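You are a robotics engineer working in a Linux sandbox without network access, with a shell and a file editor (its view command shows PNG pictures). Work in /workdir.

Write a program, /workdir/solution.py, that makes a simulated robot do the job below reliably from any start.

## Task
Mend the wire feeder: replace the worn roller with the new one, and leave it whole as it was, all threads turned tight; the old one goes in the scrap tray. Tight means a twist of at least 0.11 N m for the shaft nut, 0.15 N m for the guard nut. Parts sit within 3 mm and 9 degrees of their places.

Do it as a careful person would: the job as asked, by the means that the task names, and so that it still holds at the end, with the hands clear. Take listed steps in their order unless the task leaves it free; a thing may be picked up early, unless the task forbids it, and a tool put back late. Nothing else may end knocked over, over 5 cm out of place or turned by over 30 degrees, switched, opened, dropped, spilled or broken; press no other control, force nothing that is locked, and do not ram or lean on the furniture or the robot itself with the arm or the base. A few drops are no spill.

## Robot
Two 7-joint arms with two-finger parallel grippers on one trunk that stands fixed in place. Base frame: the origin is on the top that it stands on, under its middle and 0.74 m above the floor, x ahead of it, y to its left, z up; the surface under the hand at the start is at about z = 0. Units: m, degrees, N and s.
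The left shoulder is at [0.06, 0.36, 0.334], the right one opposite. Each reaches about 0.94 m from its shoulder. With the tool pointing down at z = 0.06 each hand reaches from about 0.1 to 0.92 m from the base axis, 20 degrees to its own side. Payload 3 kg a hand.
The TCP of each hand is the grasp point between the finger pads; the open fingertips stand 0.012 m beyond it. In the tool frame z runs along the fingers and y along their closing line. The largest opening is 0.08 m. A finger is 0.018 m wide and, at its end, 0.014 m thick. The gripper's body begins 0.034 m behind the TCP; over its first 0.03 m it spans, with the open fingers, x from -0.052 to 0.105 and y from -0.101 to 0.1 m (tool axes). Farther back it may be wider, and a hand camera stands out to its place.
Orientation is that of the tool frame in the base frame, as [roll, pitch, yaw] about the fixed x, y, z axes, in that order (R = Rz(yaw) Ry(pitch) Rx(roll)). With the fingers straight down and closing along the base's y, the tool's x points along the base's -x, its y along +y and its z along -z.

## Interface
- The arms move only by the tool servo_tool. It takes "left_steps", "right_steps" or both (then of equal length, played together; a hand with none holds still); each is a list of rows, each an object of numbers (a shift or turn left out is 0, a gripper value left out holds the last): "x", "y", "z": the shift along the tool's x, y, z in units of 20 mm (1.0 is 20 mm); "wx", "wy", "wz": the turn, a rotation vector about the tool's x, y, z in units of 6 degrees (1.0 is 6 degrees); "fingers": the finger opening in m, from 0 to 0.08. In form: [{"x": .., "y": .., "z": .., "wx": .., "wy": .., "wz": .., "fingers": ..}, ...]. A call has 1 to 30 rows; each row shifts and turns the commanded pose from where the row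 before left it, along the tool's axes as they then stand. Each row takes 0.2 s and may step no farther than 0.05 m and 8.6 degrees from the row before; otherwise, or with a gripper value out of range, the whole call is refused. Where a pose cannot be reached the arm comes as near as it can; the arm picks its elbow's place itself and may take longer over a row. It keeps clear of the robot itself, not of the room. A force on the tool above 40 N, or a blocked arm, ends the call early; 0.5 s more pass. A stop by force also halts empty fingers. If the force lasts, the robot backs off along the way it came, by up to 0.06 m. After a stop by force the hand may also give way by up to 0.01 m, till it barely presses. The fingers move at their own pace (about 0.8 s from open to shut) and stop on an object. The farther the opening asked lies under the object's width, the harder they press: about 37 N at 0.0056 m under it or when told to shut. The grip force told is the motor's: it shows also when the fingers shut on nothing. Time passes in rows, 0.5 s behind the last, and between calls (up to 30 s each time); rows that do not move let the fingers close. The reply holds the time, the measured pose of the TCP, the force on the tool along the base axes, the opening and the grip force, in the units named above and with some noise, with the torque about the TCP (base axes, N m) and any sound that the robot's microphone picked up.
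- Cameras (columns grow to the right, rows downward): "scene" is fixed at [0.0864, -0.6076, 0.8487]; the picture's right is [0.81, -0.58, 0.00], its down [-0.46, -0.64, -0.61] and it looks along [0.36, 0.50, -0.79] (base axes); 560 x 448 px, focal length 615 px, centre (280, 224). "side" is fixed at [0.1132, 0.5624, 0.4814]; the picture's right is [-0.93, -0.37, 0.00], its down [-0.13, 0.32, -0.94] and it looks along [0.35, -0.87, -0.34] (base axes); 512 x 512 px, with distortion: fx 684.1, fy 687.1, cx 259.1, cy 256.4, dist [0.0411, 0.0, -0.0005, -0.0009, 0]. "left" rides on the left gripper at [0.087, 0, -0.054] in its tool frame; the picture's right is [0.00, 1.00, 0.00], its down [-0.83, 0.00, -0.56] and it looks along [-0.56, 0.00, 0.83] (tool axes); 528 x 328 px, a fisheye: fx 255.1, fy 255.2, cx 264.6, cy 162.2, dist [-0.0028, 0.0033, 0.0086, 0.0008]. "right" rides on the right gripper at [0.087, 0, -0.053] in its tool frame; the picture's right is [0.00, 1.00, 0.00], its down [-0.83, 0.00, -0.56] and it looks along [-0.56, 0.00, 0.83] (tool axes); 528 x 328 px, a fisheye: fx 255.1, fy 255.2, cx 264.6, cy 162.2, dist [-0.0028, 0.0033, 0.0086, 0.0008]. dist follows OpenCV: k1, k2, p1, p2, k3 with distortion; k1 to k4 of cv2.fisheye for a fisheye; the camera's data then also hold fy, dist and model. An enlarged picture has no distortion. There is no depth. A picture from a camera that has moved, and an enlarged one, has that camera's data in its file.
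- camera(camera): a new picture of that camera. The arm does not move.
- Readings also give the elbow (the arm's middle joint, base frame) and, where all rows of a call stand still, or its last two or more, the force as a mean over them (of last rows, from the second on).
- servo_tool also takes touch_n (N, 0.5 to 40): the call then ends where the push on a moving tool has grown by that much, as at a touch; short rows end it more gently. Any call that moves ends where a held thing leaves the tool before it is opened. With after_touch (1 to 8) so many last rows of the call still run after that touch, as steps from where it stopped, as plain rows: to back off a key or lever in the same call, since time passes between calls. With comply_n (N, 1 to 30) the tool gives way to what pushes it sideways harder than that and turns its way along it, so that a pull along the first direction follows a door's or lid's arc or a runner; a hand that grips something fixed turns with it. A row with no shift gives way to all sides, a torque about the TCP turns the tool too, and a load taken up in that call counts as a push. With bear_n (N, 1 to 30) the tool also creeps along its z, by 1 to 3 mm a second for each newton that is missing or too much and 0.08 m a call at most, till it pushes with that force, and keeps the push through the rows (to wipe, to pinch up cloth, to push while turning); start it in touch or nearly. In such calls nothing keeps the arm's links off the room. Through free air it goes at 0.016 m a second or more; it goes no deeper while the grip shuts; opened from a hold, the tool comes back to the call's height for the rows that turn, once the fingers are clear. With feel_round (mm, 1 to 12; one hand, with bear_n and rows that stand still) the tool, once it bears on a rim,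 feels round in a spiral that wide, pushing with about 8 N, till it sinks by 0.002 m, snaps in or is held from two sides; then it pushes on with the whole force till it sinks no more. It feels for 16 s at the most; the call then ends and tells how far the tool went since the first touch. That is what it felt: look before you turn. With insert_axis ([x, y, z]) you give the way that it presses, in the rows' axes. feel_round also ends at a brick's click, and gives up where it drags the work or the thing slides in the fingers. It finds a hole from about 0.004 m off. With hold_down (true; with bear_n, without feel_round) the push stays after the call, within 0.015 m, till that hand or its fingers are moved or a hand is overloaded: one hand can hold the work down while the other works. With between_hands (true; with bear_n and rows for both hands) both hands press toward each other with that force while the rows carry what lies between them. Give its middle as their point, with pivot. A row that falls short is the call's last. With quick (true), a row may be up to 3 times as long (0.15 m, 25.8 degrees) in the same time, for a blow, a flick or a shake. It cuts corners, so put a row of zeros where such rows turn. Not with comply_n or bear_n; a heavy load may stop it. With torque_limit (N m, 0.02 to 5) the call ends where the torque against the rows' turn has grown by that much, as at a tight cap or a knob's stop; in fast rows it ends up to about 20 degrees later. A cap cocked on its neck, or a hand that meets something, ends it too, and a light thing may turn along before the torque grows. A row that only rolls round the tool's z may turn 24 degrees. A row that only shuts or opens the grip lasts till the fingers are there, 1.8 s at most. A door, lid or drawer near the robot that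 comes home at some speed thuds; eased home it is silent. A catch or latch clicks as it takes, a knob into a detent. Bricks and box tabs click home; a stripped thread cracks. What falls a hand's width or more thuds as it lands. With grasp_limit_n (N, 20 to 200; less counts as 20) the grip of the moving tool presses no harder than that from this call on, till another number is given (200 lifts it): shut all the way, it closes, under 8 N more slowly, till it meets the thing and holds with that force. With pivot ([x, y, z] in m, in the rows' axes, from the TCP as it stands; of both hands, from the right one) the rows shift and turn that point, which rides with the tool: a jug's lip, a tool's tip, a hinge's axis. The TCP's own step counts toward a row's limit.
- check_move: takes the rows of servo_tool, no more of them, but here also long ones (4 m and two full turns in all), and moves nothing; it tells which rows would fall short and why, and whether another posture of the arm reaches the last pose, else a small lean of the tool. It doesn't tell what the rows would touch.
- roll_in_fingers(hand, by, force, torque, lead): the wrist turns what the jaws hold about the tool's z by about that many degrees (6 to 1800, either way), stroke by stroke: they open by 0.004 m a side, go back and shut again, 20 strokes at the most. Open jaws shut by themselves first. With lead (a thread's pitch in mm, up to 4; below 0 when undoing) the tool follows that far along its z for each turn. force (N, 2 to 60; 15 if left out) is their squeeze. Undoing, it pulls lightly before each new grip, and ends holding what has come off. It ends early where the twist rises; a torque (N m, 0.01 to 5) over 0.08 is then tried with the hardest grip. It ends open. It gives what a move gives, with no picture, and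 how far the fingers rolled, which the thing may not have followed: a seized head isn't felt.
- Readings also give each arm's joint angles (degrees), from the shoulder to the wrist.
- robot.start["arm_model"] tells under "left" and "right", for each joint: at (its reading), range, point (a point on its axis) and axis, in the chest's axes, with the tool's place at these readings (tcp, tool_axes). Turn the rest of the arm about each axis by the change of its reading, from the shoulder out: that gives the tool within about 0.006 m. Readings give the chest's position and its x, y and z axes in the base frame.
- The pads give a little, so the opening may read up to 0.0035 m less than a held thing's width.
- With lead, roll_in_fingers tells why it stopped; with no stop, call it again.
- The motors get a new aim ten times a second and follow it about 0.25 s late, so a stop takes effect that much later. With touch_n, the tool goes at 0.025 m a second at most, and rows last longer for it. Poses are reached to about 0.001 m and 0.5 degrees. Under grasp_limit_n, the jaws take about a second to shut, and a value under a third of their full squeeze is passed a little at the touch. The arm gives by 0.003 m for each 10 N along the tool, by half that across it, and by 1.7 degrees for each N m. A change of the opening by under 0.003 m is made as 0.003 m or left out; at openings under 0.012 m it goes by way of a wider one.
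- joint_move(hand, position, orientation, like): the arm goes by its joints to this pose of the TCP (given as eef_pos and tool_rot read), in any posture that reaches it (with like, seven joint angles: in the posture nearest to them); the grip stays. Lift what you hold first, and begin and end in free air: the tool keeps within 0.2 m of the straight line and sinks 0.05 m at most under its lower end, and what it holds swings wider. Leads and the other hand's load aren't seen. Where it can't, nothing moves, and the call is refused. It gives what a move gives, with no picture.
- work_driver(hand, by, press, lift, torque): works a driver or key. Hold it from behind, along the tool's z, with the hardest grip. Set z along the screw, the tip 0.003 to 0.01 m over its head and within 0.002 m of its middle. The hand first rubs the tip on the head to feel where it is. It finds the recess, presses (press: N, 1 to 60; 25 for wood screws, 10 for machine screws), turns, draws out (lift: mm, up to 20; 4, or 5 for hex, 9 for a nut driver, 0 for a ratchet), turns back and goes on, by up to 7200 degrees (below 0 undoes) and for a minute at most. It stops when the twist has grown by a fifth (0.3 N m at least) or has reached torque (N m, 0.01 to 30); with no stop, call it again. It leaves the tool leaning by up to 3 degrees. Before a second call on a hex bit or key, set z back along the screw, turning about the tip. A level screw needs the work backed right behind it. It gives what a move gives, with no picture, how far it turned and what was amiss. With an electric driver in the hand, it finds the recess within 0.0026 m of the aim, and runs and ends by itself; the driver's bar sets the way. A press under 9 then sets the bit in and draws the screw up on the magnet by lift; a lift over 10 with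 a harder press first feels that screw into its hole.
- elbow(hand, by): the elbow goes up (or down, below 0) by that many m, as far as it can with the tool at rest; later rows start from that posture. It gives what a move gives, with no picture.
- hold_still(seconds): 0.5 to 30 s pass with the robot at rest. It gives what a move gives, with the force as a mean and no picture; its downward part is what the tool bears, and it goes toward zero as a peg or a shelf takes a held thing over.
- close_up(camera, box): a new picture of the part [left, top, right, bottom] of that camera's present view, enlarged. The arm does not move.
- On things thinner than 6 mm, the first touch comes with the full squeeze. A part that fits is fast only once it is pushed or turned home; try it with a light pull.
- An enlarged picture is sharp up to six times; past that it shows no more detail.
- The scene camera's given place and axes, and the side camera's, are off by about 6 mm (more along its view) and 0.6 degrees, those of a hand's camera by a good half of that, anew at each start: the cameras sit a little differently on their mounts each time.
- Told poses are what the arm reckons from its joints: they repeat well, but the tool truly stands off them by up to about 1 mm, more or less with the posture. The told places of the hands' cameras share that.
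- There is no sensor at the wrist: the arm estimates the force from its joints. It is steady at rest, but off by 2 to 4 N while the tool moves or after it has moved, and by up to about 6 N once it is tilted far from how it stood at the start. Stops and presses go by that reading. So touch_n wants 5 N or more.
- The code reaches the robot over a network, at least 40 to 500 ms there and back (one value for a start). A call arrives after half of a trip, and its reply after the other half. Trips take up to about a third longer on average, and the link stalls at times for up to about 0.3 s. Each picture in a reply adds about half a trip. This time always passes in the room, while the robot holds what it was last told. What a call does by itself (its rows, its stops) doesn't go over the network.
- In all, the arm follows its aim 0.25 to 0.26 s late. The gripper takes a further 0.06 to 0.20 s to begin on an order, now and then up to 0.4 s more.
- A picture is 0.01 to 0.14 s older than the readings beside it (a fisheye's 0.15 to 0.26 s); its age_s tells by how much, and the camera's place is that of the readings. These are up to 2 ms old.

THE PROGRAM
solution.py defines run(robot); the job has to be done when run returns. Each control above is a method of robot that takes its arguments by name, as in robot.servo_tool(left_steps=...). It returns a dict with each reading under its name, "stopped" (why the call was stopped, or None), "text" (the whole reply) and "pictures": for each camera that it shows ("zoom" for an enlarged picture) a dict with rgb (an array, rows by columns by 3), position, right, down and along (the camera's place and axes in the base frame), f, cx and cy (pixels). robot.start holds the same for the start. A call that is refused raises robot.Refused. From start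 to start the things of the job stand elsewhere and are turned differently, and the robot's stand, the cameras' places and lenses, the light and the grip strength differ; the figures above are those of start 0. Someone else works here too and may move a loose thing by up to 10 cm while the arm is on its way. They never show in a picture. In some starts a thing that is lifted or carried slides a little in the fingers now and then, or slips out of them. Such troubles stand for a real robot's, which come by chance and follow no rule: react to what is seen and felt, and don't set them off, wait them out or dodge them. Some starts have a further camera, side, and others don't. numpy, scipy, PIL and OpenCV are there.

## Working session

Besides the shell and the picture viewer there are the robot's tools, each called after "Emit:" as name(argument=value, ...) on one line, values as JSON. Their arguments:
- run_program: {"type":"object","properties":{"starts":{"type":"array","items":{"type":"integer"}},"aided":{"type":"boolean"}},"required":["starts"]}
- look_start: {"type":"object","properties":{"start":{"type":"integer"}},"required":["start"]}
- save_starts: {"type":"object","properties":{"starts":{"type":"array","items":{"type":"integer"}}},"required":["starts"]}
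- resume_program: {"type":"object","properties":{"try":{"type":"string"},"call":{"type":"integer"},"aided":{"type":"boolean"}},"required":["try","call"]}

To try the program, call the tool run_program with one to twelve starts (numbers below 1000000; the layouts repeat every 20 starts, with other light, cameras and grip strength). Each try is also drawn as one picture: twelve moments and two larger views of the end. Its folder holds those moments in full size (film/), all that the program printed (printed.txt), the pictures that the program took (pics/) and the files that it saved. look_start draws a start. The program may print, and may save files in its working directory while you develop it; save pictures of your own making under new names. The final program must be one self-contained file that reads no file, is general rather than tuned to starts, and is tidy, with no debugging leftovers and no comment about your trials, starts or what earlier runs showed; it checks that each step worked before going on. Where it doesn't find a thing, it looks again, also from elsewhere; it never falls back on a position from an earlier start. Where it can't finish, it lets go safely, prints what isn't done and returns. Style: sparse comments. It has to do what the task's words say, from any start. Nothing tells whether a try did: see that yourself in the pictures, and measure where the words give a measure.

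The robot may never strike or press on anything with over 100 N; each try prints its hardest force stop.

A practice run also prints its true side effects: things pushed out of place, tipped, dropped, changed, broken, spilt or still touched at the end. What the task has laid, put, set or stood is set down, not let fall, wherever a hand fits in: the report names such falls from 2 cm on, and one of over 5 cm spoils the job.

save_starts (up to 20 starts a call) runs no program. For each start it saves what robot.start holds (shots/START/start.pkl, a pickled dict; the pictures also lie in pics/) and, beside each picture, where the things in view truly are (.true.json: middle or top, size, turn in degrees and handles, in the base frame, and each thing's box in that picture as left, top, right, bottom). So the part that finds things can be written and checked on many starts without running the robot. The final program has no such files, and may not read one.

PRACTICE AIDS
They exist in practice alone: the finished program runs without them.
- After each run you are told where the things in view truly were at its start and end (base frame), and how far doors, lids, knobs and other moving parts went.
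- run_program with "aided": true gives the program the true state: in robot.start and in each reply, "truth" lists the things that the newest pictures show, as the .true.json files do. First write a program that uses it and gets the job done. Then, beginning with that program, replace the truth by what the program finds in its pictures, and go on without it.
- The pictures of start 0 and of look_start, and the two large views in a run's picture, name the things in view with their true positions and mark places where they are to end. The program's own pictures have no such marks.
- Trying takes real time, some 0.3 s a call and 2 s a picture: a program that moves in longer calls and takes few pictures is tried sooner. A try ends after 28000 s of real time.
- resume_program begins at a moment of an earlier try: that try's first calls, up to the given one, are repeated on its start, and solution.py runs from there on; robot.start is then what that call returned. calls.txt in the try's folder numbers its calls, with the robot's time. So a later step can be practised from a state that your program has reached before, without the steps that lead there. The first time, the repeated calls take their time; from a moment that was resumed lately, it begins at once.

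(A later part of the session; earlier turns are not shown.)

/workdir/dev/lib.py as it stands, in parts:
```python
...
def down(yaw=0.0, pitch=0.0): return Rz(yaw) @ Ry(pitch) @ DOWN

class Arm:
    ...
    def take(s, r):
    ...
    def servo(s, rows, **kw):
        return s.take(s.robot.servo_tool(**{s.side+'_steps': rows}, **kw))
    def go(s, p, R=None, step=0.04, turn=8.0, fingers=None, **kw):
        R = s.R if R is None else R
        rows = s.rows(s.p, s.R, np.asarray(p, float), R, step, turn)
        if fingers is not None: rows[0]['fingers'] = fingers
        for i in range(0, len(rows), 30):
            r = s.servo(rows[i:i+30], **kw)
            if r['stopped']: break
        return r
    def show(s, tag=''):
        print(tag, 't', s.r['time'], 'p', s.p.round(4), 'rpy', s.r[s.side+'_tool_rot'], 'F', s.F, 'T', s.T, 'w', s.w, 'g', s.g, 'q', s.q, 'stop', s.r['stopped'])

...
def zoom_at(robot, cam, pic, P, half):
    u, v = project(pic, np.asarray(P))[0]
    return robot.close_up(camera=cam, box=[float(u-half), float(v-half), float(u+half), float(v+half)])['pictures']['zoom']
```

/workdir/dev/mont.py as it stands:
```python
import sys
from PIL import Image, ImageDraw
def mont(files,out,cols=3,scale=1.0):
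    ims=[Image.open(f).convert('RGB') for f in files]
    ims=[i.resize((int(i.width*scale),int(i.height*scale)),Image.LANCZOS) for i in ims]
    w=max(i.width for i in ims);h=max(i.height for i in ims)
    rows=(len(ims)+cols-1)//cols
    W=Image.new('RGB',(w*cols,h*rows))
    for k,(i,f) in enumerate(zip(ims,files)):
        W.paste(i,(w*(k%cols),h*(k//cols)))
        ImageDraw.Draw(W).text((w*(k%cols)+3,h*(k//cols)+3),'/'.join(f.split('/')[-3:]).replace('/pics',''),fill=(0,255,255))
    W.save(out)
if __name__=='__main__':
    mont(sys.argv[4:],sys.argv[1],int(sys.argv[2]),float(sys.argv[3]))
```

View /workdir/m1.png

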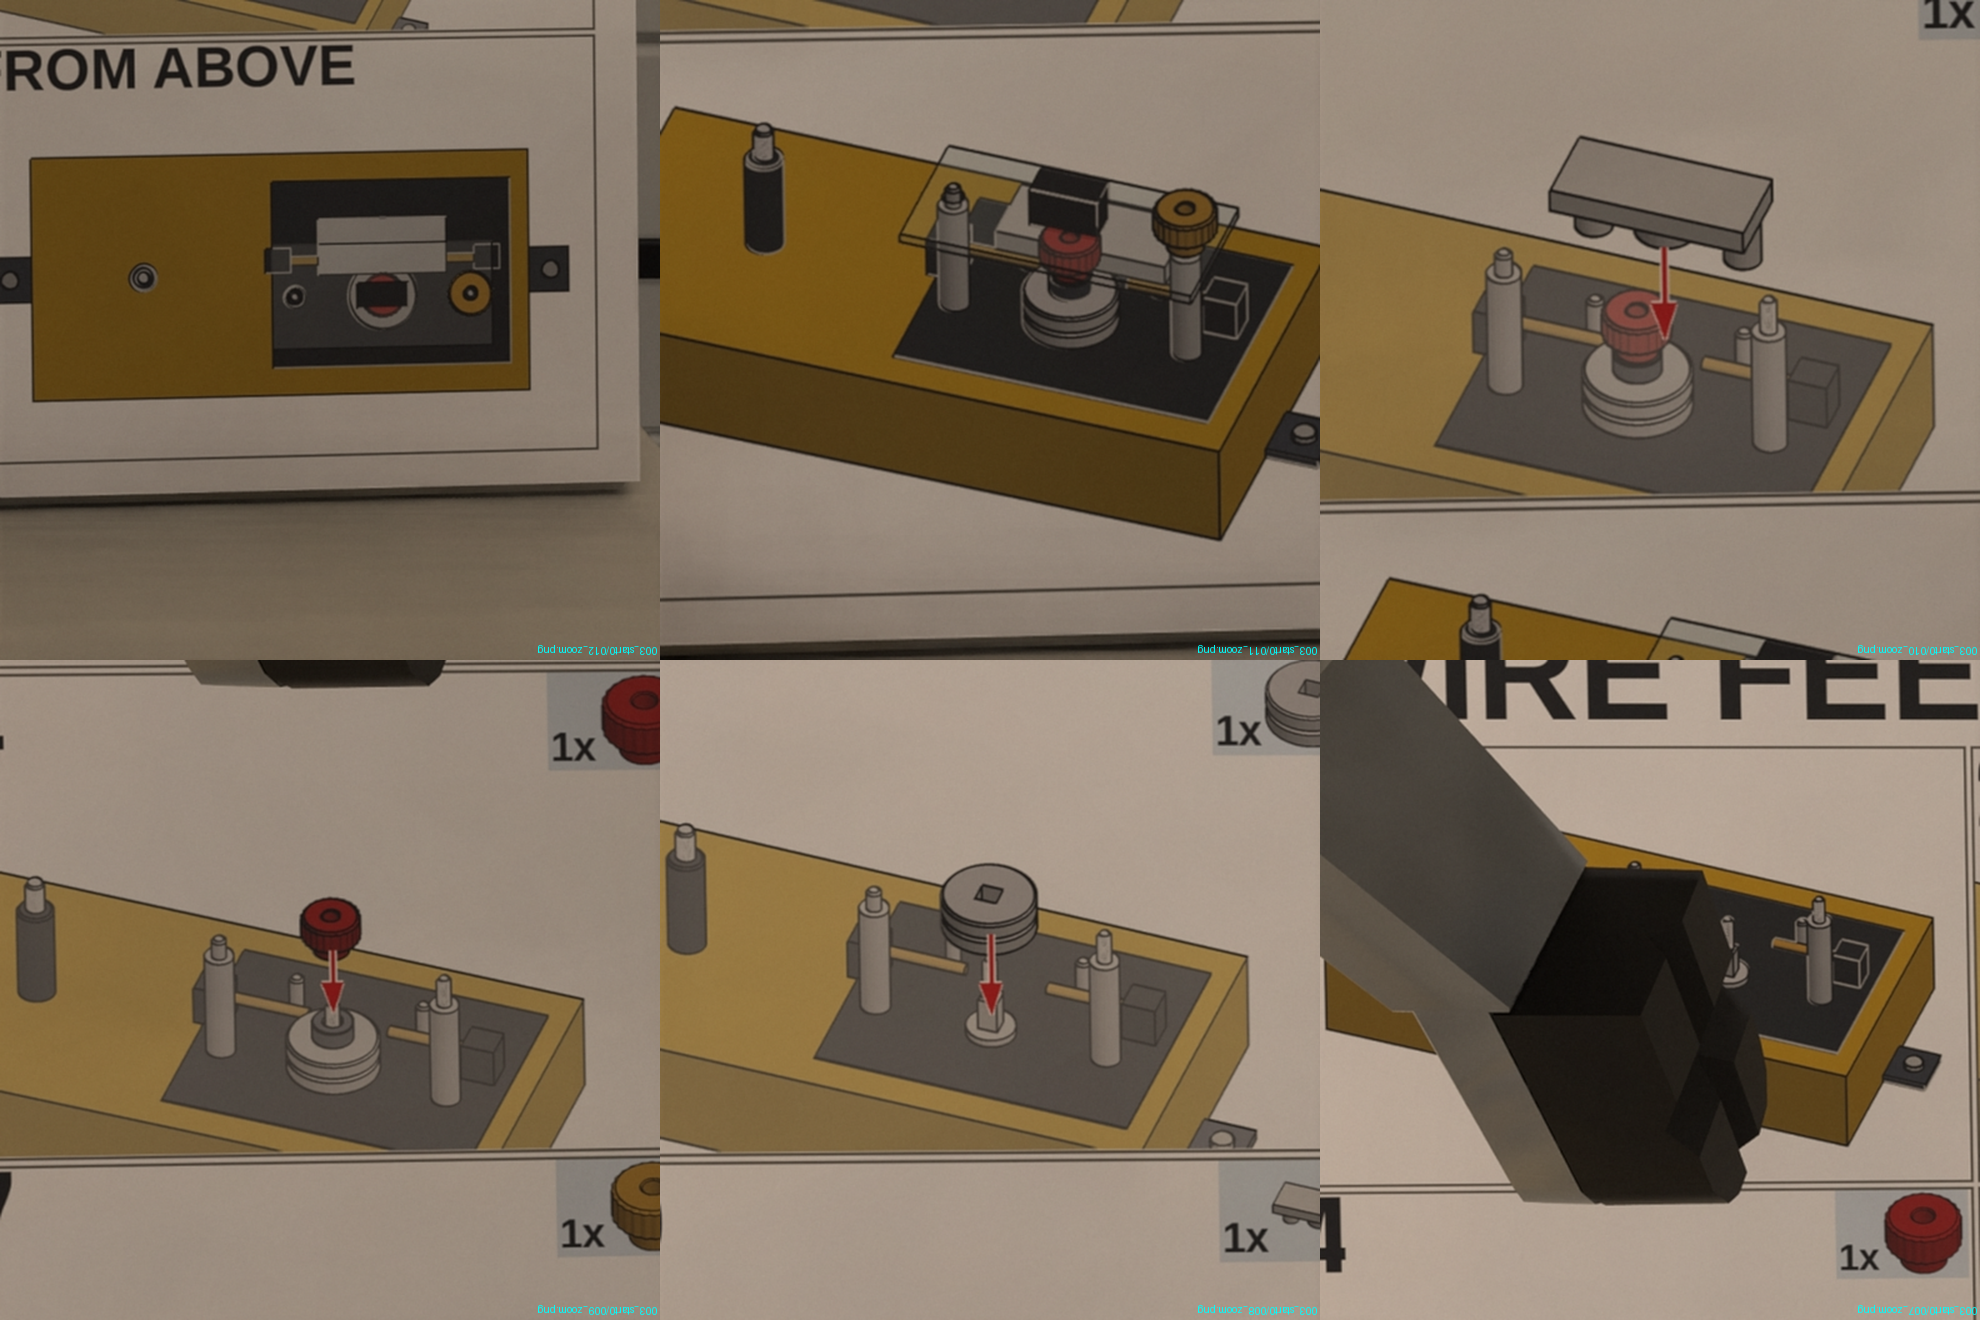

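View /workdir/m2.png

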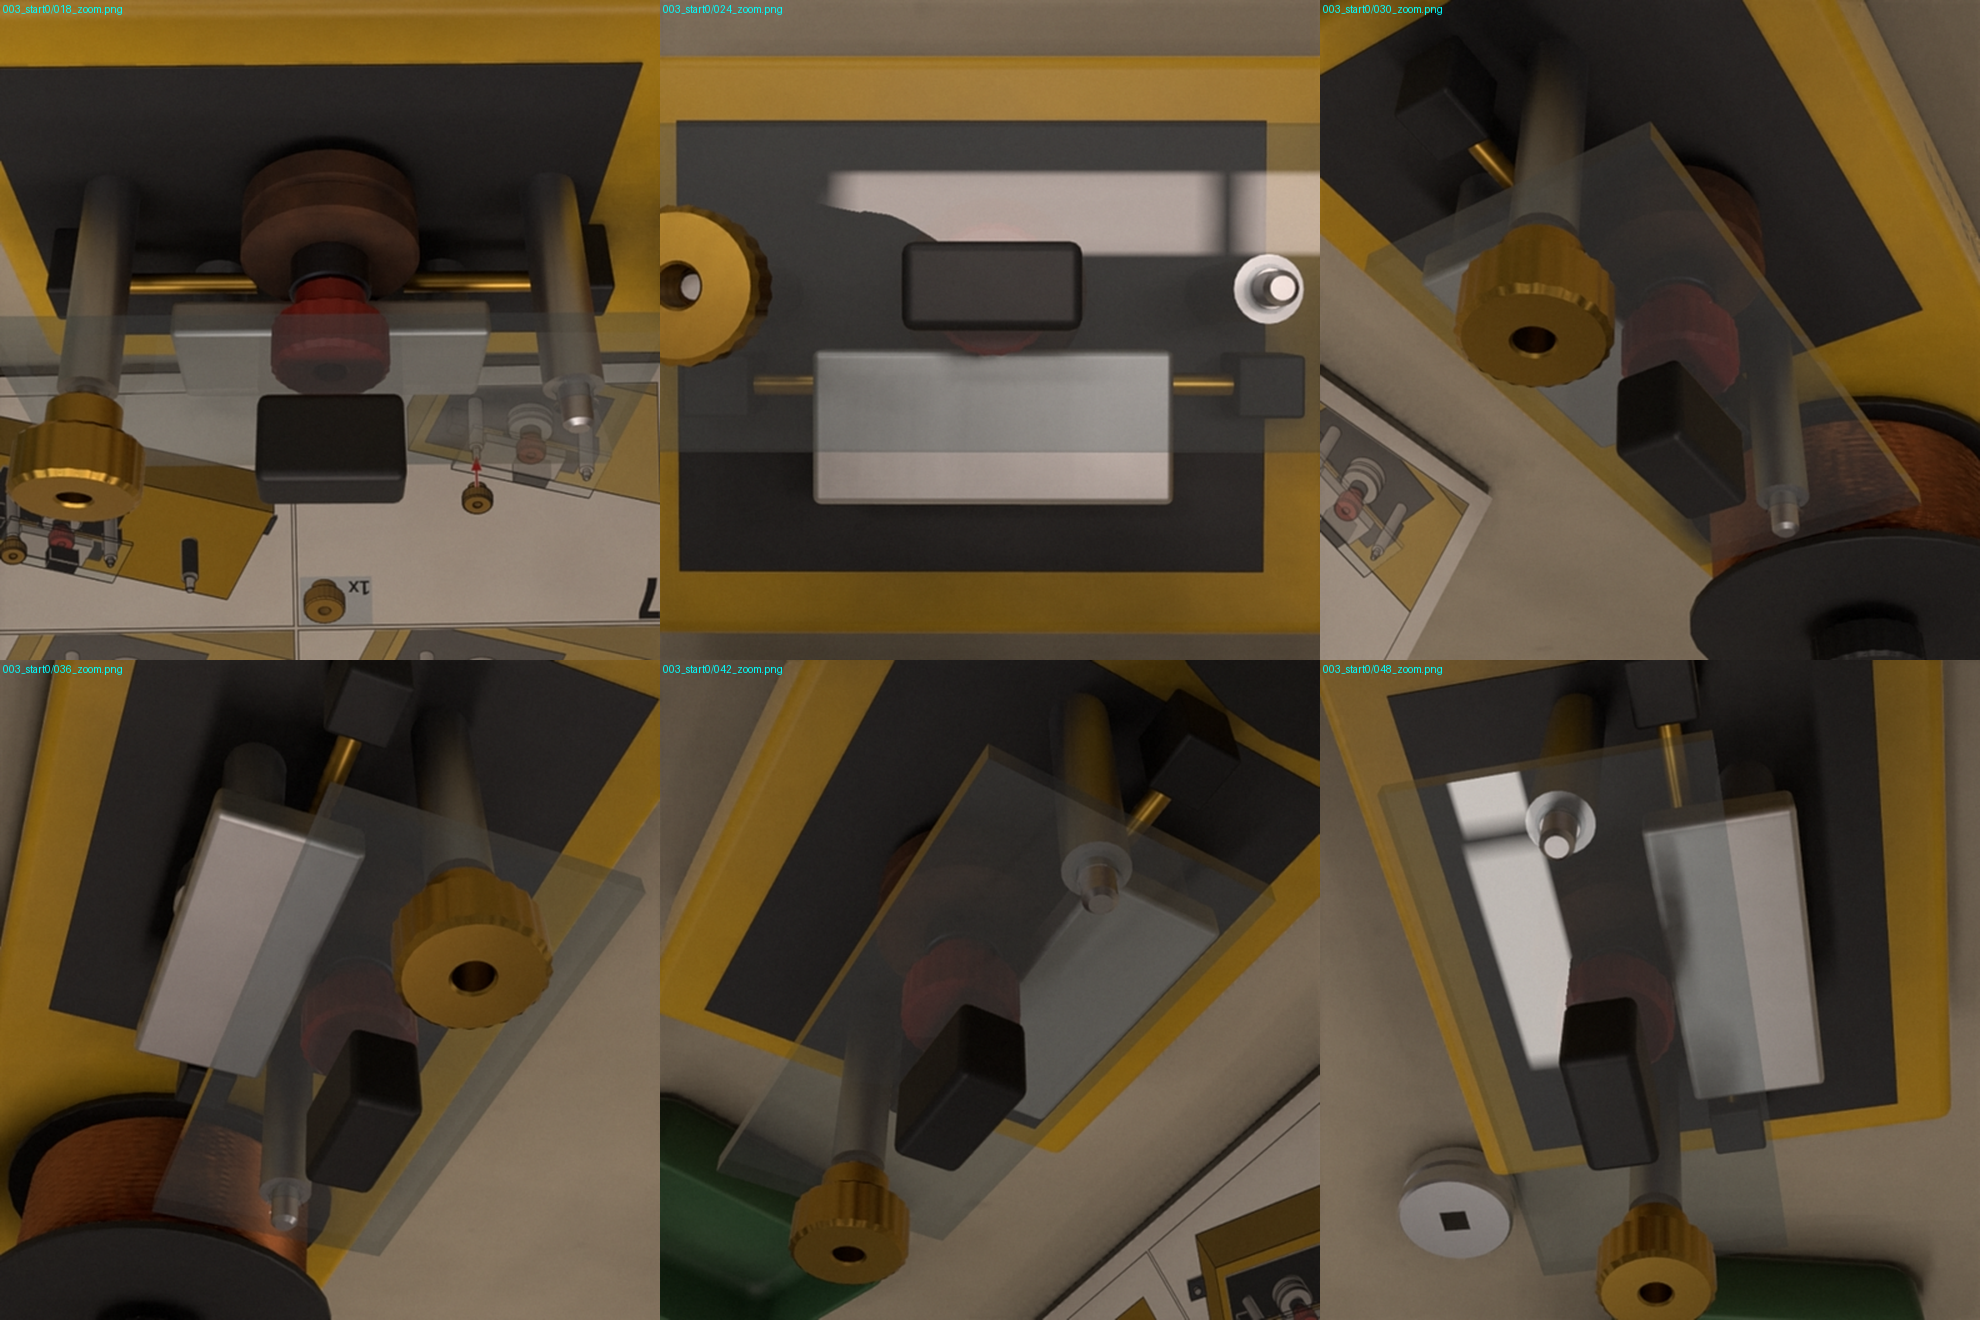

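```bash
cd /workdir; cat > dev/e1.py <<'E'
def run(robot):
    R = Arm(robot,'right'); L = Arm(robot,'left')
    r = L.go([0.40,0.30,0.40]); R.take(r)
    S=np.array([0.368,-0.13,0])
    G=S+[0,-0.048,0]
    Rr=down(90)
    R.go([0.368,-0.178,0.25],Rr); R.show()
    tgt=G+[0,0,0.16]
    for i in range(5):
        R.go(tgt,Rr); R.show('corr')
    R.take(robot.hold_still(seconds=1)); R.show('hold')
    for i in range(3):
        R.servo([{}]); R.show('zero')
    for i in range(4):
        R.servo([{'x':0.01}]); R.show('0.2mm')
    pic=robot.start['pictures']['side']
    zoom_at(robot,'side',pic,R.p+[0,-0.02,0.02],100)
    zoom_at(robot,'scene',robot.start['pictures']['scene'],R.p+[0,-0.02,0.02],100)
    R.go(tgt,down(0)); R.show()
    zoom_at(robot,'side',pic,R.p+[0,-0.02,0.02],100)
    R.go(tgt,down(-20)); R.show()
    zoom_at(robot,'side',pic,R.p+[0,-0.02,0.02],100)
    R.go(tgt,down(68),fingers=0.03); R.show()
    zoom_at(robot,'side',pic,R.p,43)
    R.go([0.25,-0.178,0.16],down(90)); R.show()
    for w in [0.03,0.015,0.0]:
        R.servo([{'fingers':w}]); R.show()
        robot.close_up(camera='right',box=[264-60,262-60,264+60,262+60])
    R.servo([{'fingers':0.04}]); R.show()
    R.go(tgt,Rr); R.go(tgt,Rr); R.show()
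    R.go(G+[0,0,0.118],Rr,touch_n=6); R.show()
    R.go(G+[0,0,0.118],Rr); R.show()
    robot.close_up(camera='right',box=[264-60,262-60,264+60,262+60])
    r=R.take(robot.roll_in_fingers(hand='right',by=-360,force=20,lead=-1.0)); R.show('roll')
    print(r['text']); print([t for t in r['truth'] if 'guard nut' in t['name']])
    r=robot.close_up(camera='right',box=[264-60,262-60,264+60,262+60])
    print([t for t in r['truth'] if 'guard nut' in t['name']])
E
cat dev/lib.py dev/e1.py > solution.py
```

```text
(no output)
```

Emit:
run_program(starts=[0], aided=true)

```text
start 0: the program ran to its end; ended at 85 s after 38 calls; force stops 0; side effects: none; picture: runs/004_start0/film.png
truly, at the start (base frame, m): new roller middle [0.288, -0.252, 0.008], turned 86.0 degrees; shaft collar middle [0.368, -0.13, 0.069], turned -90.0 degrees; pressure yoke middle [0.395, -0.13, 0.06], turned -90.0 degrees; roller guard middle [0.368, -0.13, 0.106], turned -90.0 degrees; shaft nut middle [0.368, -0.13, 0.082], turned -90.0 degrees; guard nut middle [0.368, -0.178, 0.109], turned -90.0 degrees; worn roller middle [0.368, -0.13, 0.057], turned -90.0 degrees; scrap top [0.377, -0.346, 0.004], turned -15.0 degrees; spool nut middle [0.38, 0.0, 0.098], turned -90.0 degrees; wire spool middle [0.38, 0.0, 0.068], turned -90.0 degrees; feeder leaflet middle [0.623, -0.209, 0.133], turned -88.0 degrees; scrap tray middle [0.377, -0.346, 0.015], turned -15.0 degrees
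truly, at the end (base frame, m): new roller middle [0.288, -0.252, 0.008], turned 86.0 degrees; shaft collar middle [0.368, -0.13, 0.069], turned -90.0 degrees; pressure yoke middle [0.395, -0.13, 0.06], turned -90.0 degrees; roller guard middle [0.368, -0.129, 0.106], turned -90.0 degrees; shaft nut middle [0.368, -0.13, 0.082], turned -90.0 degrees; guard nut middle [0.368, -0.178, 0.109], turned -90.0 degrees; worn roller middle [0.368, -0.13, 0.057], turned -90.0 degrees; scrap top [0.377, -0.346, 0.004], turned -15.0 degrees; spool nut middle [0.38, 0.0, 0.098], turned -90.0 degrees; wire spool middle [0.38, 0.0, 0.068], turned -90.0 degrees; scrap tray middle [0.377, -0.346, 0.015], turned -15.0 degrees; feeder leaflet middle [0.623, -0.209, 0.133], turned -88.0 degrees; spoon leaf middle [0.395, 0.332, 0.034], turned -90.0 degrees; spoon leaf middle [0.325, 0.332, 0.034], turned -90.0 degrees; centre disc middle [0.475, 0.27, 0.014], turned 90.0 degrees; petal holder middle [0.475, 0.355, 0.019], turned -90.0 degrees
 t 32.3 p [ 0.2499 -0.1772  0.1595] rpy [-179.8, -0.2, -90.3] F [ 2.8 -0.1 -0.3] T [-0.01  0.29 -0.02] w 0.0304 g 0.1 q [ -8.2 -68.2  73.9 173.7  71.4  69.9 -91.4] stop None
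 t 33.8 p [ 0.2499 -0.1772  0.1595] rpy [-179.8, -0.2, -90.3] F [ 2.8 -0.1 -0.3] T [-0.01  0.29 -0.03] w 0.0154 g 0.0 q [ -8.2 -68.2  73.9 173.7  71.4  69.9 -91.3] stop None
 t 35.5 p [ 0.2499 -0.1772  0.1595] rpy [-179.8, -0.2, -90.3] F [ 2.8 -0.1 -0.3] T [-0.01  0.29 -0.03] w 0.0 g 25.9 q [ -8.2 -68.2  73.9 173.7  71.4  69.9 -91.4] stop None
 t 37.1 p [ 0.2499 -0.1772  0.1594] rpy [-179.8, -0.2, -90.3] F [ 2.8 -0.1 -0.4] T [ 0.    0.29 -0.03] w 0.04 g 0.0 q [ -8.2 -68.2  73.9 173.7  71.4  69.9 -91.4] stop None
 t 39.4 p [ 0.3672 -0.1775  0.1603] rpy [-179.9, 0.2, -90.0] F [ 0.9  0.  -0.1] T [-0.03 -0.05 -0.08] w 0.04 g 0.2 q [ -41.5  -58.    81.8  157.5   69.7   63.6 -106.7] stop None
 t 41.8 p [ 0.3678 -0.1787  0.1181] rpy [179.8, -0.2, -90.0] F [2.1 0.8 3.2] T [-0.13  0.38  0.1 ] w 0.04 g 0.0 q [ -46.8  -56.2   91.3  156.9   76.1   58.8 -109.3] stop None
 t 42.8 p [ 0.368  -0.1783  0.1182] rpy [-179.5, -0.1, -90.0] F [2.1 0.6 1.9] T [-0.16  0.21  0.1 ] w 0.04 g 0.1 q [ -46.4  -56.3   91.4  157.2   76.8   58.2 -109.4] stop None
roll t 84.6 p [ 0.3677 -0.1775  0.1195] rpy [-179.6, -0.7, -29.5] F [1.9 0.2 0.8] T [-0.18  0.29  0.05] w 0.0377 g 0.1 q [ -19.7   -7.9   54.9  163.9   16.8   20.8 -131.3] stop None
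time: 84.6
left_eef_pos: [0.4004, 0.2991, 0.3994]
left_tool_rot: [179.9, 0.0, 179.9]
left_ft_force: [1.0, -0.9, 0.7]
left_mean force: [0.96, -0.94, 0.66]
left_wrist_torque: [0.13, -0.02, 0.04]
left_grip_width: 0.08
left_grasp_force: 0.1
left_joint angles: [-7.2, -40.3, 14.0, 144.6, 9.3, 75.0, 1.1]
left_elbow: [-0.0801, 0.3219, 0.627]
right_eef_pos: [0.3677, -0.1775, 0.1195]
right_tool_rot: [-179.6, -0.7, -29.5]
right_ft_force: [1.9, 0.2, 0.8]
right_mean force: [1.85, 0.09, 0.91]
right_wrist_torque: [-0.18, 0.29, 0.05]
right_grip_width: 0.0377
right_grasp_force: 0.1
right_joint angles: [-19.7, -7.9, 54.9, 163.9, 16.8, 20.8, -131.3]
right_elbow: [0.0858, -0.298, 0.6539]
chest position: [0.0, 0.0001, 0.3341]
chest axes: [[1.0, 0.0, 0.0], [0.0, 1.0, 0.0], [0.0, 0.0, 1.0]]
fingers rolled: -360.0
strokes: 4
[{'name': 'guard nut', 'centre': [0.368, -0.178, 0.109], 'size': [0.024, 0.024, 0.019], 'yaw': -90.0, 'tilt': 0, 'foot_top_z': [0.1, 0.119]}]
[{'name': 'guard nut', 'centre': [0.368, -0.178, 0.109], 'size': [0.024, 0.024, 0.019], 'yaw': -90.0, 'tilt': 0, 'foot_top_z': [0.1, 0.119]}]
```

```bash
cd /workdir; head -16 runs/004_start0/printed.txt; python3 dev/mont.py m1.png 3 1.2 runs/004_start0/pics/*zoom.png; ls runs/004_start0/pics/*zoom.png
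```

```text
 t 5.8 p [ 0.3681 -0.178   0.2492] rpy [-179.9, -0.4, -90.1] F [1.7 0.6 0.5] T [-0.12  0.07  0.15] w 0.08 g 0.1 q [ 26.1 -27.    4.9 159.1   2.5  47.9 -61.1] stop None
corr t 7.2 p [ 0.3678 -0.1778  0.16  ] rpy [-179.7, 0.1, -89.7] F [1.6 0.8 0.8] T [-0.26  0.25  0.07] w 0.08 g 0.1 q [ 26.  -13.3   5.2 163.8   2.4  29.2 -61.3] stop None
corr t 8.1 p [ 0.3679 -0.178   0.16  ] rpy [179.9, 0.4, -90.2] F [1.2 1.3 0.5] T [-0.32  0.29  0.01] w 0.08 g 0.0 q [ 26.2 -13.3   4.9 163.7   3.1  29.4 -61.6] stop None
corr t 9.0 p [ 0.368  -0.1779  0.1599] rpy [179.6, 0.0, -90.2] F [1.  1.  0.9] T [-0.23  0.19 -0.01] w 0.08 g 0.0 q [ 26.  -13.1   5.  163.4   2.7  30.  -61.2] stop None
corr t 10.0 p [ 0.3684 -0.1784  0.1604] rpy [-180.0, -0.3, -89.7] F [1.  1.1 0.9] T [-0.24  0.16 -0.02] w 0.08 g 0.1 q [ 25.8 -13.1   5.3 163.5   1.9  29.8 -61. ] stop None
corr t 11.1 p [ 0.3676 -0.1778  0.1604] rpy [-179.7, 0.2, -90.3] F [1.7 0.3 0.5] T [-0.14  0.22 -0.03] w 0.08 g 0.2 q [ 26.  -13.4   5.3 163.8   2.4  29.1 -60.8] stop None
hold t 12.8 p [ 0.3675 -0.1778  0.1604] rpy [-179.7, 0.1, -90.2] F [1.9 0.  0.5] T [-0.11  0.24 -0.03] w 0.08 g 0.0 q [ 26.  -13.4   5.3 163.8   2.4  29.2 -60.8] stop None
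zero t 13.7 p [ 0.3675 -0.1778  0.1604] rpy [-179.7, 0.1, -90.2] F [1.9 0.  0.4] T [-0.11  0.24 -0.03] w 0.08 g 0.0 q [ 26.  -13.4   5.3 163.8   2.4  29.2 -60.8] stop None
zero t 14.7 p [ 0.3675 -0.1778  0.1604] rpy [-179.7, 0.1, -90.2] F [1.9 0.  0.5] T [-0.1   0.24 -0.04] w 0.08 g 0.1 q [ 26.  -13.4   5.3 163.8   2.4  29.2 -60.8] stop None
zero t 15.6 p [ 0.3675 -0.1778  0.1604] rpy [-179.7, 0.1, -90.2] F [1.9 0.  0.4] T [-0.11  0.23 -0.04] w 0.08 g 0.1 q [ 26.  -13.4   5.3 163.8   2.4  29.2 -60.8] stop None
0.2mm t 16.5 p [ 0.3675 -0.1778  0.1604] rpy [-179.7, 0.1, -90.2] F [1.9 0.  0.5] T [-0.11  0.24 -0.03] w 0.08 g 0.0 q [ 26.  -13.4   5.3 163.8   2.4  29.2 -60.8] stop None
0.2mm t 17.5 p [ 0.3675 -0.1778  0.1604] rpy [-179.7, 0.1, -90.2] F [ 1.8 -0.1  0.4] T [-0.11  0.23 -0.04] w 0.08 g 0.0 q [ 26.  -13.4   5.3 163.8   2.4  29.2 -60.8] stop None
0.2mm t 18.4 p [ 0.3683 -0.1784  0.1602] rpy [-179.7, 0.1, -90.2] F [1.8 0.3 0.6] T [-0.19  0.22  0.03] w 0.08 g 0.1 q [ 25.9 -13.3   5.2 163.8   2.4  29.2 -60.9] stop None
0.2mm t 19.3 p [ 0.3683 -0.1784  0.1603] rpy [-179.7, 0.1, -90.2] F [1.8 0.4 0.6] T [-0.2   0.21  0.02] w 0.08 g 0.1 q [ 25.9 -13.3   5.2 163.8   2.4  29.2 -60.9] stop None
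 t 23.1 p [ 0.3677 -0.1787  0.1596] rpy [180.0, 0.2, -180.0] F [ 1.9 -0.2  0.5] T [-0.02  0.09  0.08] w 0.08 g 0.2 q [ 13.2 -13.8  19.3 163.7   9.   29.5  24.3] stop None
 t 24.8 p [ 0.3683 -0.1781  0.1604] rpy [-179.8, -0.3, 159.9] F [1.9 1.2 1.1] T [-0.16  0.13 -0.01] w 0.08 g 0.0 q [ 10.4 -13.9  22.4 163.1  10.6  30.5  43.2] stop None
runs/004_start0/pics/019_zoom.png
runs/004_start0/pics/020_zoom.png
runs/004_start0/pics/023_zoom.png
runs/004_start0/pics/025_zoom.png
runs/004_start0/pics/028_zoom.png
runs/004_start0/pics/031_zoom.png
runs/004_start0/pics/034_zoom.png
runs/004_start0/pics/036_zoom.png
runs/004_start0/pics/043_zoom.png
runs/004_start0/pics/046_zoom.png
```

View /workdir/m1.png

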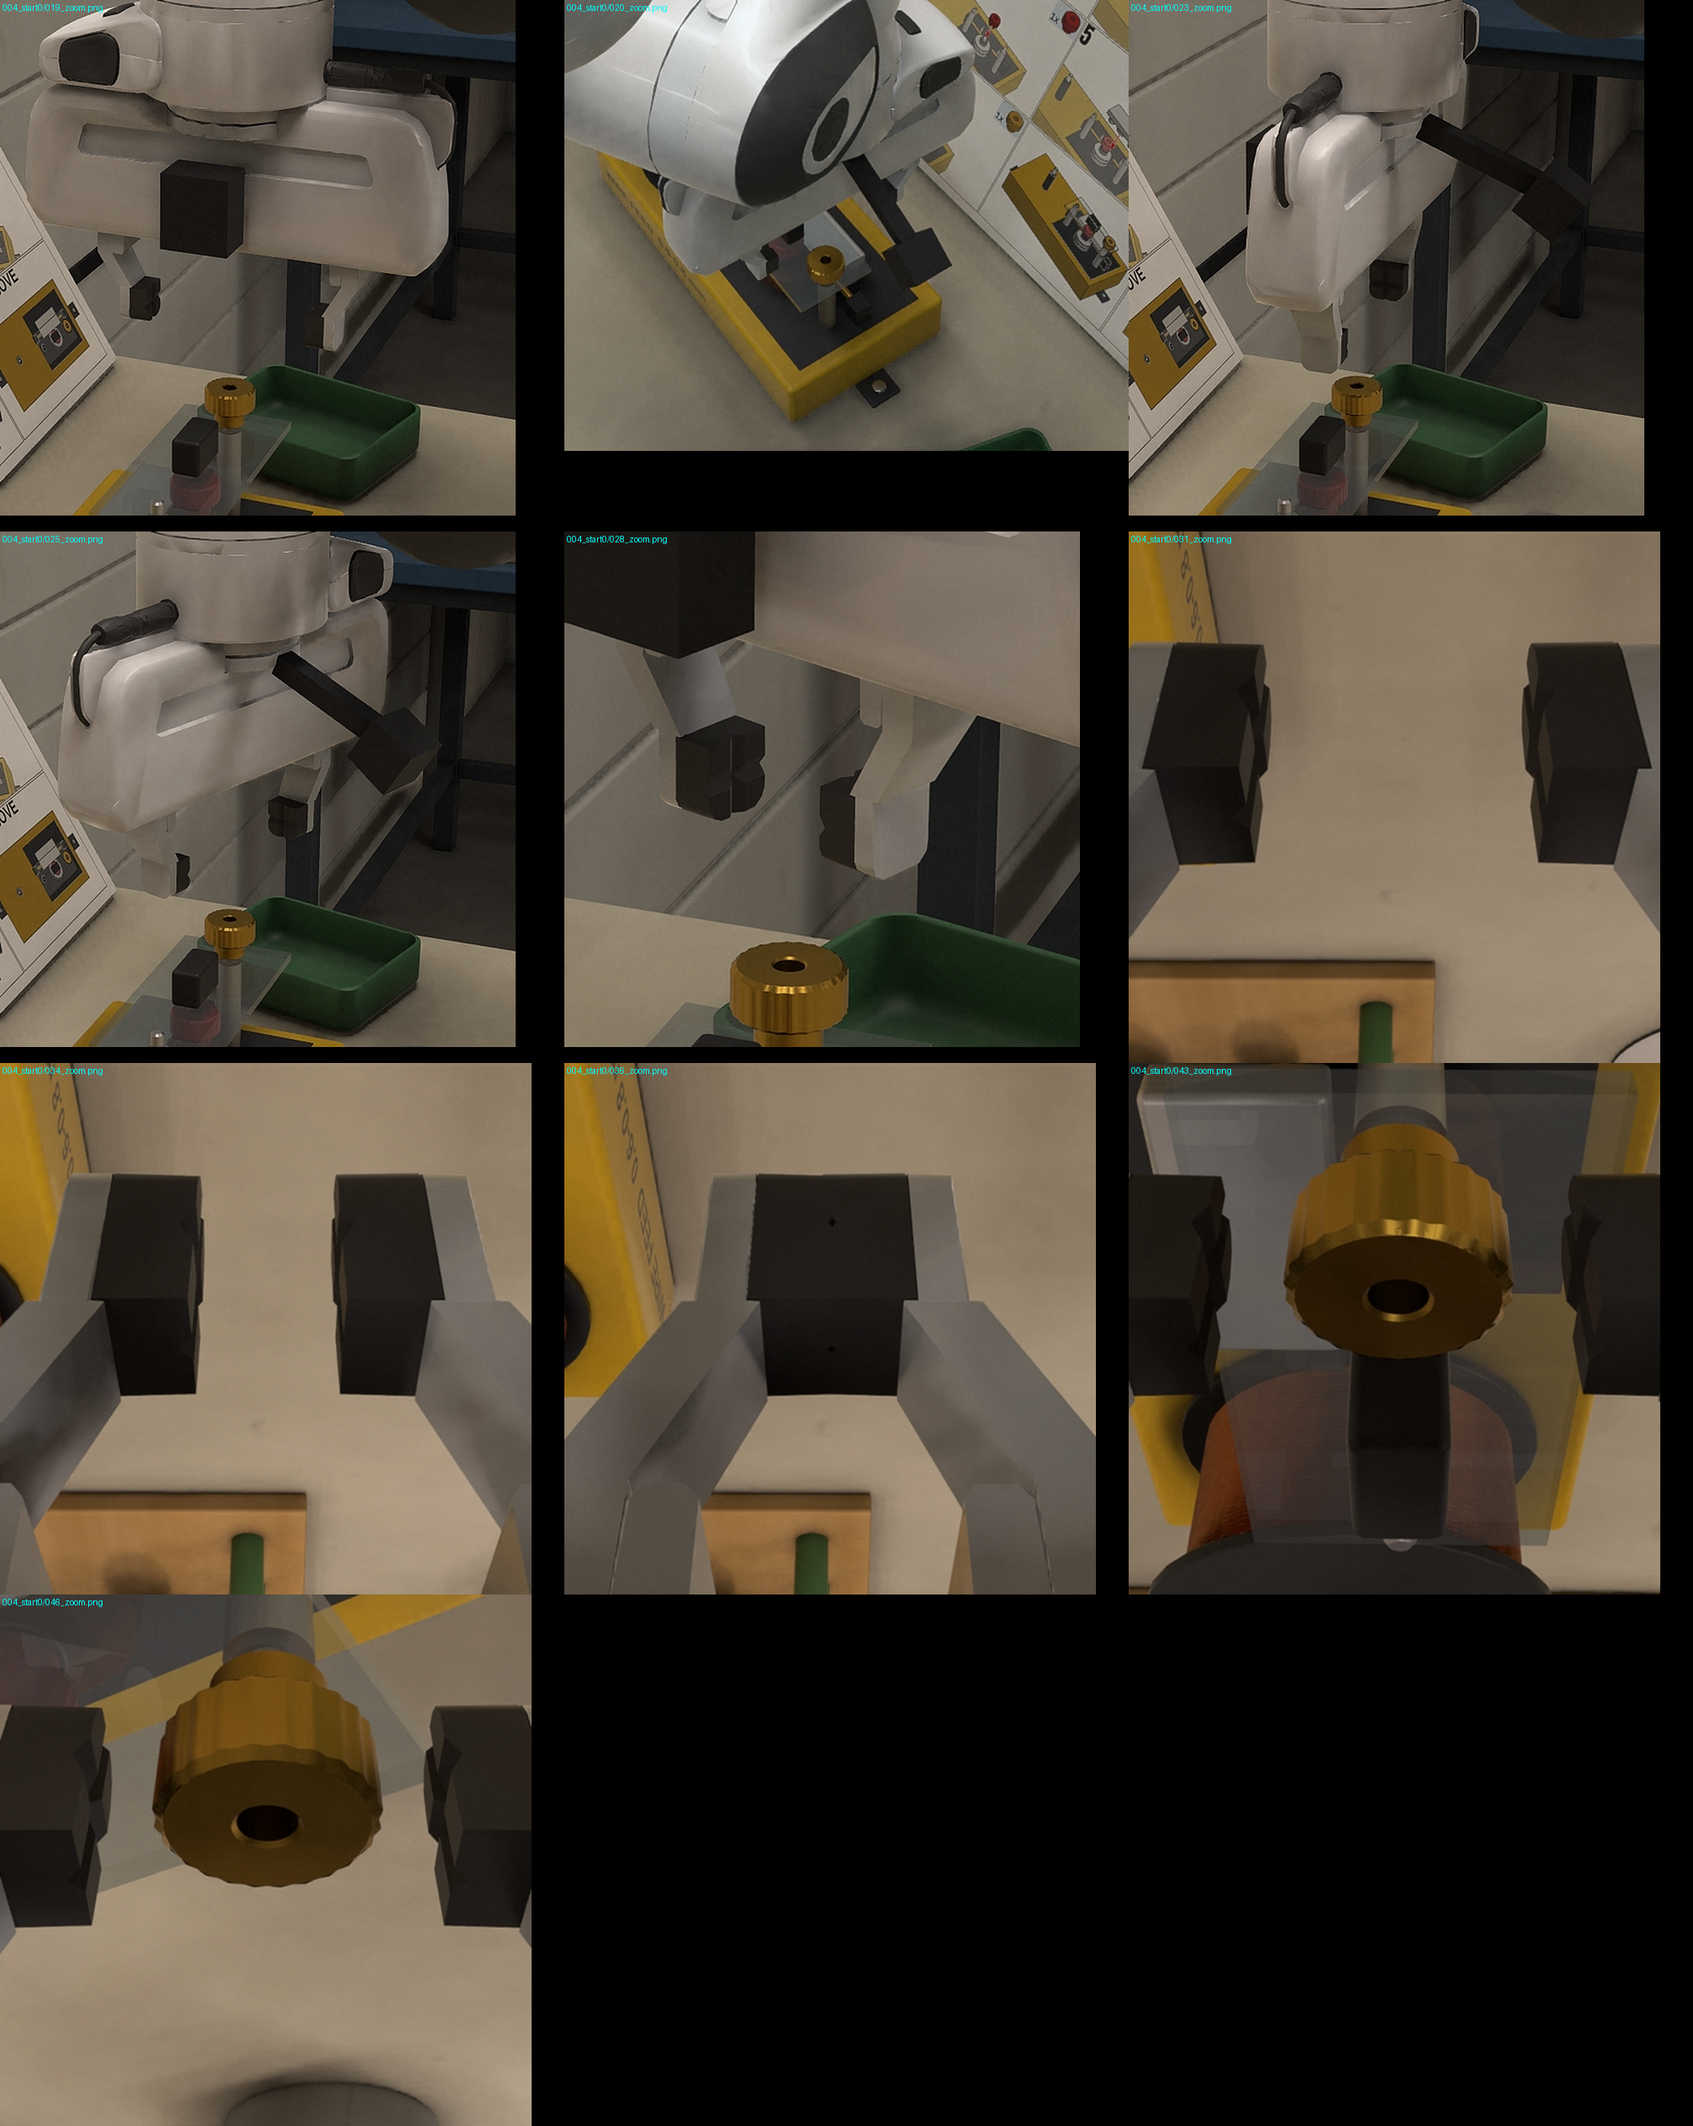

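```bash
cd /workdir; cat > dev/lib.py <<'E'
import numpy as np, cv2, pickle, time
from scipy.spatial.transform import Rotation as Rot

def rot_of(rpy): return Rot.from_euler('xyz', rpy, degrees=True).as_matrix()
DOWN = np.diag([-1.0, 1.0, -1.0])
def Rz(a): return Rot.from_euler('z', a, degrees=True).as_matrix()
def Ry(a): return Rot.from_euler('y', a, degrees=True).as_matrix()
def Rx(a): return Rot.from_euler('x', a, degrees=True).as_matrix()
def down(yaw=0.0, pitch=0.0): return Rz(yaw) @ Ry(pitch) @ DOWN
LOG=[]
class Arm:
    def __init__(s, robot, side):
        s.robot, s.side = robot, side
        s.take(robot.start); s.sync()
    def sync(s): s.cp, s.cR = s.p.copy(), s.R.copy()
    def take(s, r):
        s.r = r
        s.p = np.array(r[s.side+'_eef_pos'], float)
        s.R = rot_of(r[s.side+'_tool_rot'])
        s.F = np.array(r[s.side+'_ft_force'], float)
        s.T = np.array(r[s.side+'_wrist_torque'], float)
        s.w = r[s.side+'_grip_width']
        s.g = r[s.side+'_grasp_force']
        s.q = np.array(r[s.side+'_joint angles'], float)
        return r
    def rows(s, p0, R0, p1, R1, step=0.04, turn=8.0):
        rv = Rot.from_matrix(R0.T @ R1).as_rotvec()
        d = np.asarray(p1) - p0
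        n = int(max(1, np.ceil(np.linalg.norm(d)/step), np.ceil(np.degrees(np.linalg.norm(rv))/turn)))
        out = []
        for i in range(n):
            Ri = R0 @ Rot.from_rotvec(rv*i/n).as_matrix()
            t = Ri.T @ d / n / 0.02
            w = np.degrees(rv)/n/6
            out.append(dict(x=t[0], y=t[1], z=t[2], wx=w[0], wy=w[1], wz=w[2]))
        return [{k: float(v) for k, v in r.items()} for r in out]
    def servo(s, rows, **kw):
        return s.take(s.robot.servo_tool(**{s.side+'_steps': rows}, **kw))
    def go(s, p, R=None, step=0.04, turn=8.0, fingers=None, **kw):
        R = s.cR if R is None else R
        p = np.asarray(p, float)
        rows = s.rows(s.cp, s.cR, p, R, step, turn)
        if fingers is not None: rows[0]['fingers'] = fingers
        for i in range(0, len(rows), 30):
            r = s.servo(rows[i:i+30], **kw)
            if r['stopped']: break
        s.cp, s.cR = p, R
        if r['stopped']: s.sync()
        return r
    def show(s, tag=''):
        e=(s.p-s.cp)*1000; er=np.degrees(Rot.from_matrix(s.R@s.cR.T).as_rotvec())
        print(tag, 't', s.r['time'], 'p', s.p.round(4), 'err',e.round(1),er.round(1), 'yaw', round((s.r[s.side+'_tool_rot'][2]+360)%360-180,1), 'F', s.F, 'T', s.T, 'w', s.w, 'g', s.g, 'q', s.q.round(0), 'stop', s.r['stopped'])
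    def extra(s):
        print('   ',[l for l in s.r['text'].split('\n') if not l.startswith(('left','right_','chest','time'))])
    def shot(s, tag, P=None, half=60, box=None):
        if box is None and P is not None:
            Rc=s.R@CAM_R; pic=dict(position=s.p+s.R@CAM_T,right=Rc[:,0],down=Rc[:,1],along=Rc[:,2],f=255.1,fy=255.2,cx=264.6,cy=162.2,dist=[-0.0028, 0.0033, 0.0086, 0.0008],model='fisheye')
            u,v=project(pic,np.asarray(P,float))[0]
            u=np.clip(u,half,528-half); v=np.clip(v,half,328-half)
            box=[float(u-half), float(v-half), float(u+half), float(v+half)]
        if box is None:
            r=s.robot.camera(camera=s.side); pic=r['pictures'][s.side]
        else:
            r=s.robot.close_up(camera=s.side,box=box); pic=r['pictures']['zoom']
        LOG.append(dict(tag=tag,pic=pic,p=s.p.copy(),R=s.R.copy(),w=s.w,q=s.q.copy(),truth=r.get('truth'),side=s.side))
        pickle.dump(LOG,open('log.pkl','wb'))
        s.truth=r.get('truth')
        return pic
    def tr(s,*names):
        for t in s.r.get('truth') or []:
            if t['name'] in names: print('      ',t['name'],t['centre'],t['yaw'],t['tilt'],t['foot_top_z'])

CAM_T = np.array([0.087, 0, -0.0535])
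CAM_A = np.array([-0.5613, 0, 0.8276])
CAM_R = np.array([[0,1,0],[-0.8276,0,-0.5613],CAM_A]).T
def project(pic, P):
    d = np.atleast_2d(P) - pic['position']
    x, y, z = d @ pic['right'], d @ pic['down'], d @ pic['along']
    if pic.get('model') == 'fisheye':
        r = np.hypot(x, y); th = np.arctan2(r, z); k = pic['dist']
        td = th*(1+k[0]*th**2+k[1]*th**4+k[2]*th**6+k[3]*th**8)
        s = td/np.maximum(r, 1e-9)
        return np.c_[pic['cx']+pic['f']*x*s, pic['cy']+pic['fy']*y*s]
    return np.c_[pic['cx']+pic['f']*x/z, pic['cy']+pic.get('fy',pic['f'])*y/z]
def view_pose(P, R, dist):
    return np.asarray(P) - R @ CAM_A*dist - R @ CAM_T
def zoom_at(robot, cam, pic, P, half):
    u, v = project(pic, np.asarray(P))[0]
    return robot.close_up(camera=cam, box=[float(u-half), float(v-half), float(u+half), float(v+half)])['pictures']['zoom']
HAND=[264-70,250-70,264+70,250+70]
E
cat > dev/e1.py <<'E'
def run(robot):
    R = Arm(robot,'right'); L = Arm(robot,'left')
    r = L.go([0.40,0.30,0.40]); R.take(r)
    S=np.array([0.368,-0.13,0])
    G=S+[0,-0.048,0]
    Rr=down(90)
    side=robot.start['pictures']['side']
    R.go(G+[0,0,0.25],Rr,fingers=0.04); R.show()
    R.go(G+[0,0,0.14]); R.show()
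    R.shot('gn0',box=HAND)
    R.go(G+[0,0,0.119],step=0.01); R.show()
    r=R.take(robot.roll_in_fingers(hand='right',by=-1800,force=20,lead=-1.0)); R.show('roll'); R.extra(); R.tr('guard nut')
    R.shot('gn1',box=HAND)
    zoom_at(robot,'side',side,G+[0,0,0.11],43)
E
cat dev/lib.py dev/e1.py > solution.py
```

```text
(no output)
```

Emit:
run_program(starts=[0], aided=true)

```text
start 0: the program ran to its end; ended at 75 s after 8 calls; force stops 0; side effects: none; picture: runs/005_start0/film.png
truly, at the start (base frame, m): new roller middle [0.288, -0.252, 0.008], turned 86.0 degrees; shaft collar middle [0.368, -0.13, 0.069], turned -90.0 degrees; pressure yoke middle [0.395, -0.13, 0.06], turned -90.0 degrees; roller guard middle [0.368, -0.13, 0.106], turned -90.0 degrees; shaft nut middle [0.368, -0.13, 0.082], turned -90.0 degrees; guard nut middle [0.368, -0.178, 0.109], turned -90.0 degrees; worn roller middle [0.368, -0.13, 0.057], turned -90.0 degrees; scrap top [0.377, -0.346, 0.004], turned -15.0 degrees; spool nut middle [0.38, 0.0, 0.098], turned -90.0 degrees; wire spool middle [0.38, 0.0, 0.068], turned -90.0 degrees; feeder leaflet middle [0.623, -0.209, 0.133], turned -88.0 degrees; scrap tray middle [0.377, -0.346, 0.015], turned -15.0 degrees
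truly, at the end (base frame, m): new roller middle [0.288, -0.252, 0.008], turned 86.0 degrees; shaft collar middle [0.368, -0.13, 0.069], turned -90.0 degrees; pressure yoke middle [0.395, -0.13, 0.06], turned -90.0 degrees; roller guard middle [0.369, -0.129, 0.106], turned -90.0 degrees; shaft nut middle [0.368, -0.13, 0.082], turned -90.0 degrees; guard nut middle [0.368, -0.178, 0.111], turned 39.0 degrees; worn roller middle [0.368, -0.13, 0.057], turned -90.0 degrees; scrap top [0.377, -0.346, 0.004], turned -15.0 degrees; spool nut middle [0.38, 0.0, 0.098], turned -90.0 degrees; wire spool middle [0.38, 0.0, 0.068], turned -90.0 degrees; scrap tray middle [0.377, -0.346, 0.015], turned -15.0 degrees; feeder leaflet middle [0.623, -0.209, 0.133], turned -88.0 degrees; spoon leaf middle [0.395, 0.332, 0.034], turned -90.0 degrees; spoon leaf middle [0.325, 0.332, 0.034], turned -90.0 degrees; centre disc middle [0.475, 0.27, 0.014], turned 90.0 degrees; petal holder middle [0.475, 0.355, 0.019], turned -90.0 degrees
 t 5.8 p [ 0.3678 -0.1779  0.2491] err [-0.2  0.1 -0.9] [-0.2 -0.2  0.1] yaw 90.1 F [1.7 0.8 0.6] T [-0.12  0.11  0.15] w 0.04 g 0.0 q [ 26. -27.   5. 159.   3.  48. -61.] stop None
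 t 7.2 p [ 0.3684 -0.1779  0.1397] err [ 0.4  0.1 -0.3] [-0.1 -0.2 -0.1] yaw 89.9 F [1.4 0.8 0.6] T [-0.23  0.24  0.06] w 0.04 g 0.0 q [ 26.  -9.   6. 164.   2.  25. -60.] stop None
 t 8.8 p [ 0.3683 -0.178   0.1185] err [ 0.3  0.  -0.5] [-0.1 -0.2 -0.1] yaw 89.9 F [ 1.1 -0.1  1.9] T [-0.04  0.04  0.1 ] w 0.04 g 0.1 q [ 25.  -5.   6. 164.   1.  20. -60.] stop None
roll t 73.9 p [ 0.3679 -0.1778  0.1205] err [-0.1  0.2  1.5] [1.000e-01 1.000e-01 1.293e+02] yaw -140.7 F [1.4 1.3 0.8] T [-0.25  0.06 -0.07] w 0.0377 g 0.1 q [  32.   -5.   -2.  164.   -1.   21. -188.] stop None
    ['fingers rolled: -850.0', 'strokes: 6']
       guard nut [0.368, -0.178, 0.111] 39.0 0 [0.101, 0.12]
```

```bash
cd /workdir; D=$(ls -d runs/* | tail -1); python3 dev/mont.py m1.png 3 1.0 $D/pics/*zoom.png; cat $D/calls.txt
```

```text
1 2.7 s servo_tool
2 5.8 s servo_tool
3 7.2 s servo_tool
4 7.4 s close_up
5 8.8 s servo_tool
6 73.9 s roll_in_fingers
7 74.1 s close_up
8 74.4 s close_up
```

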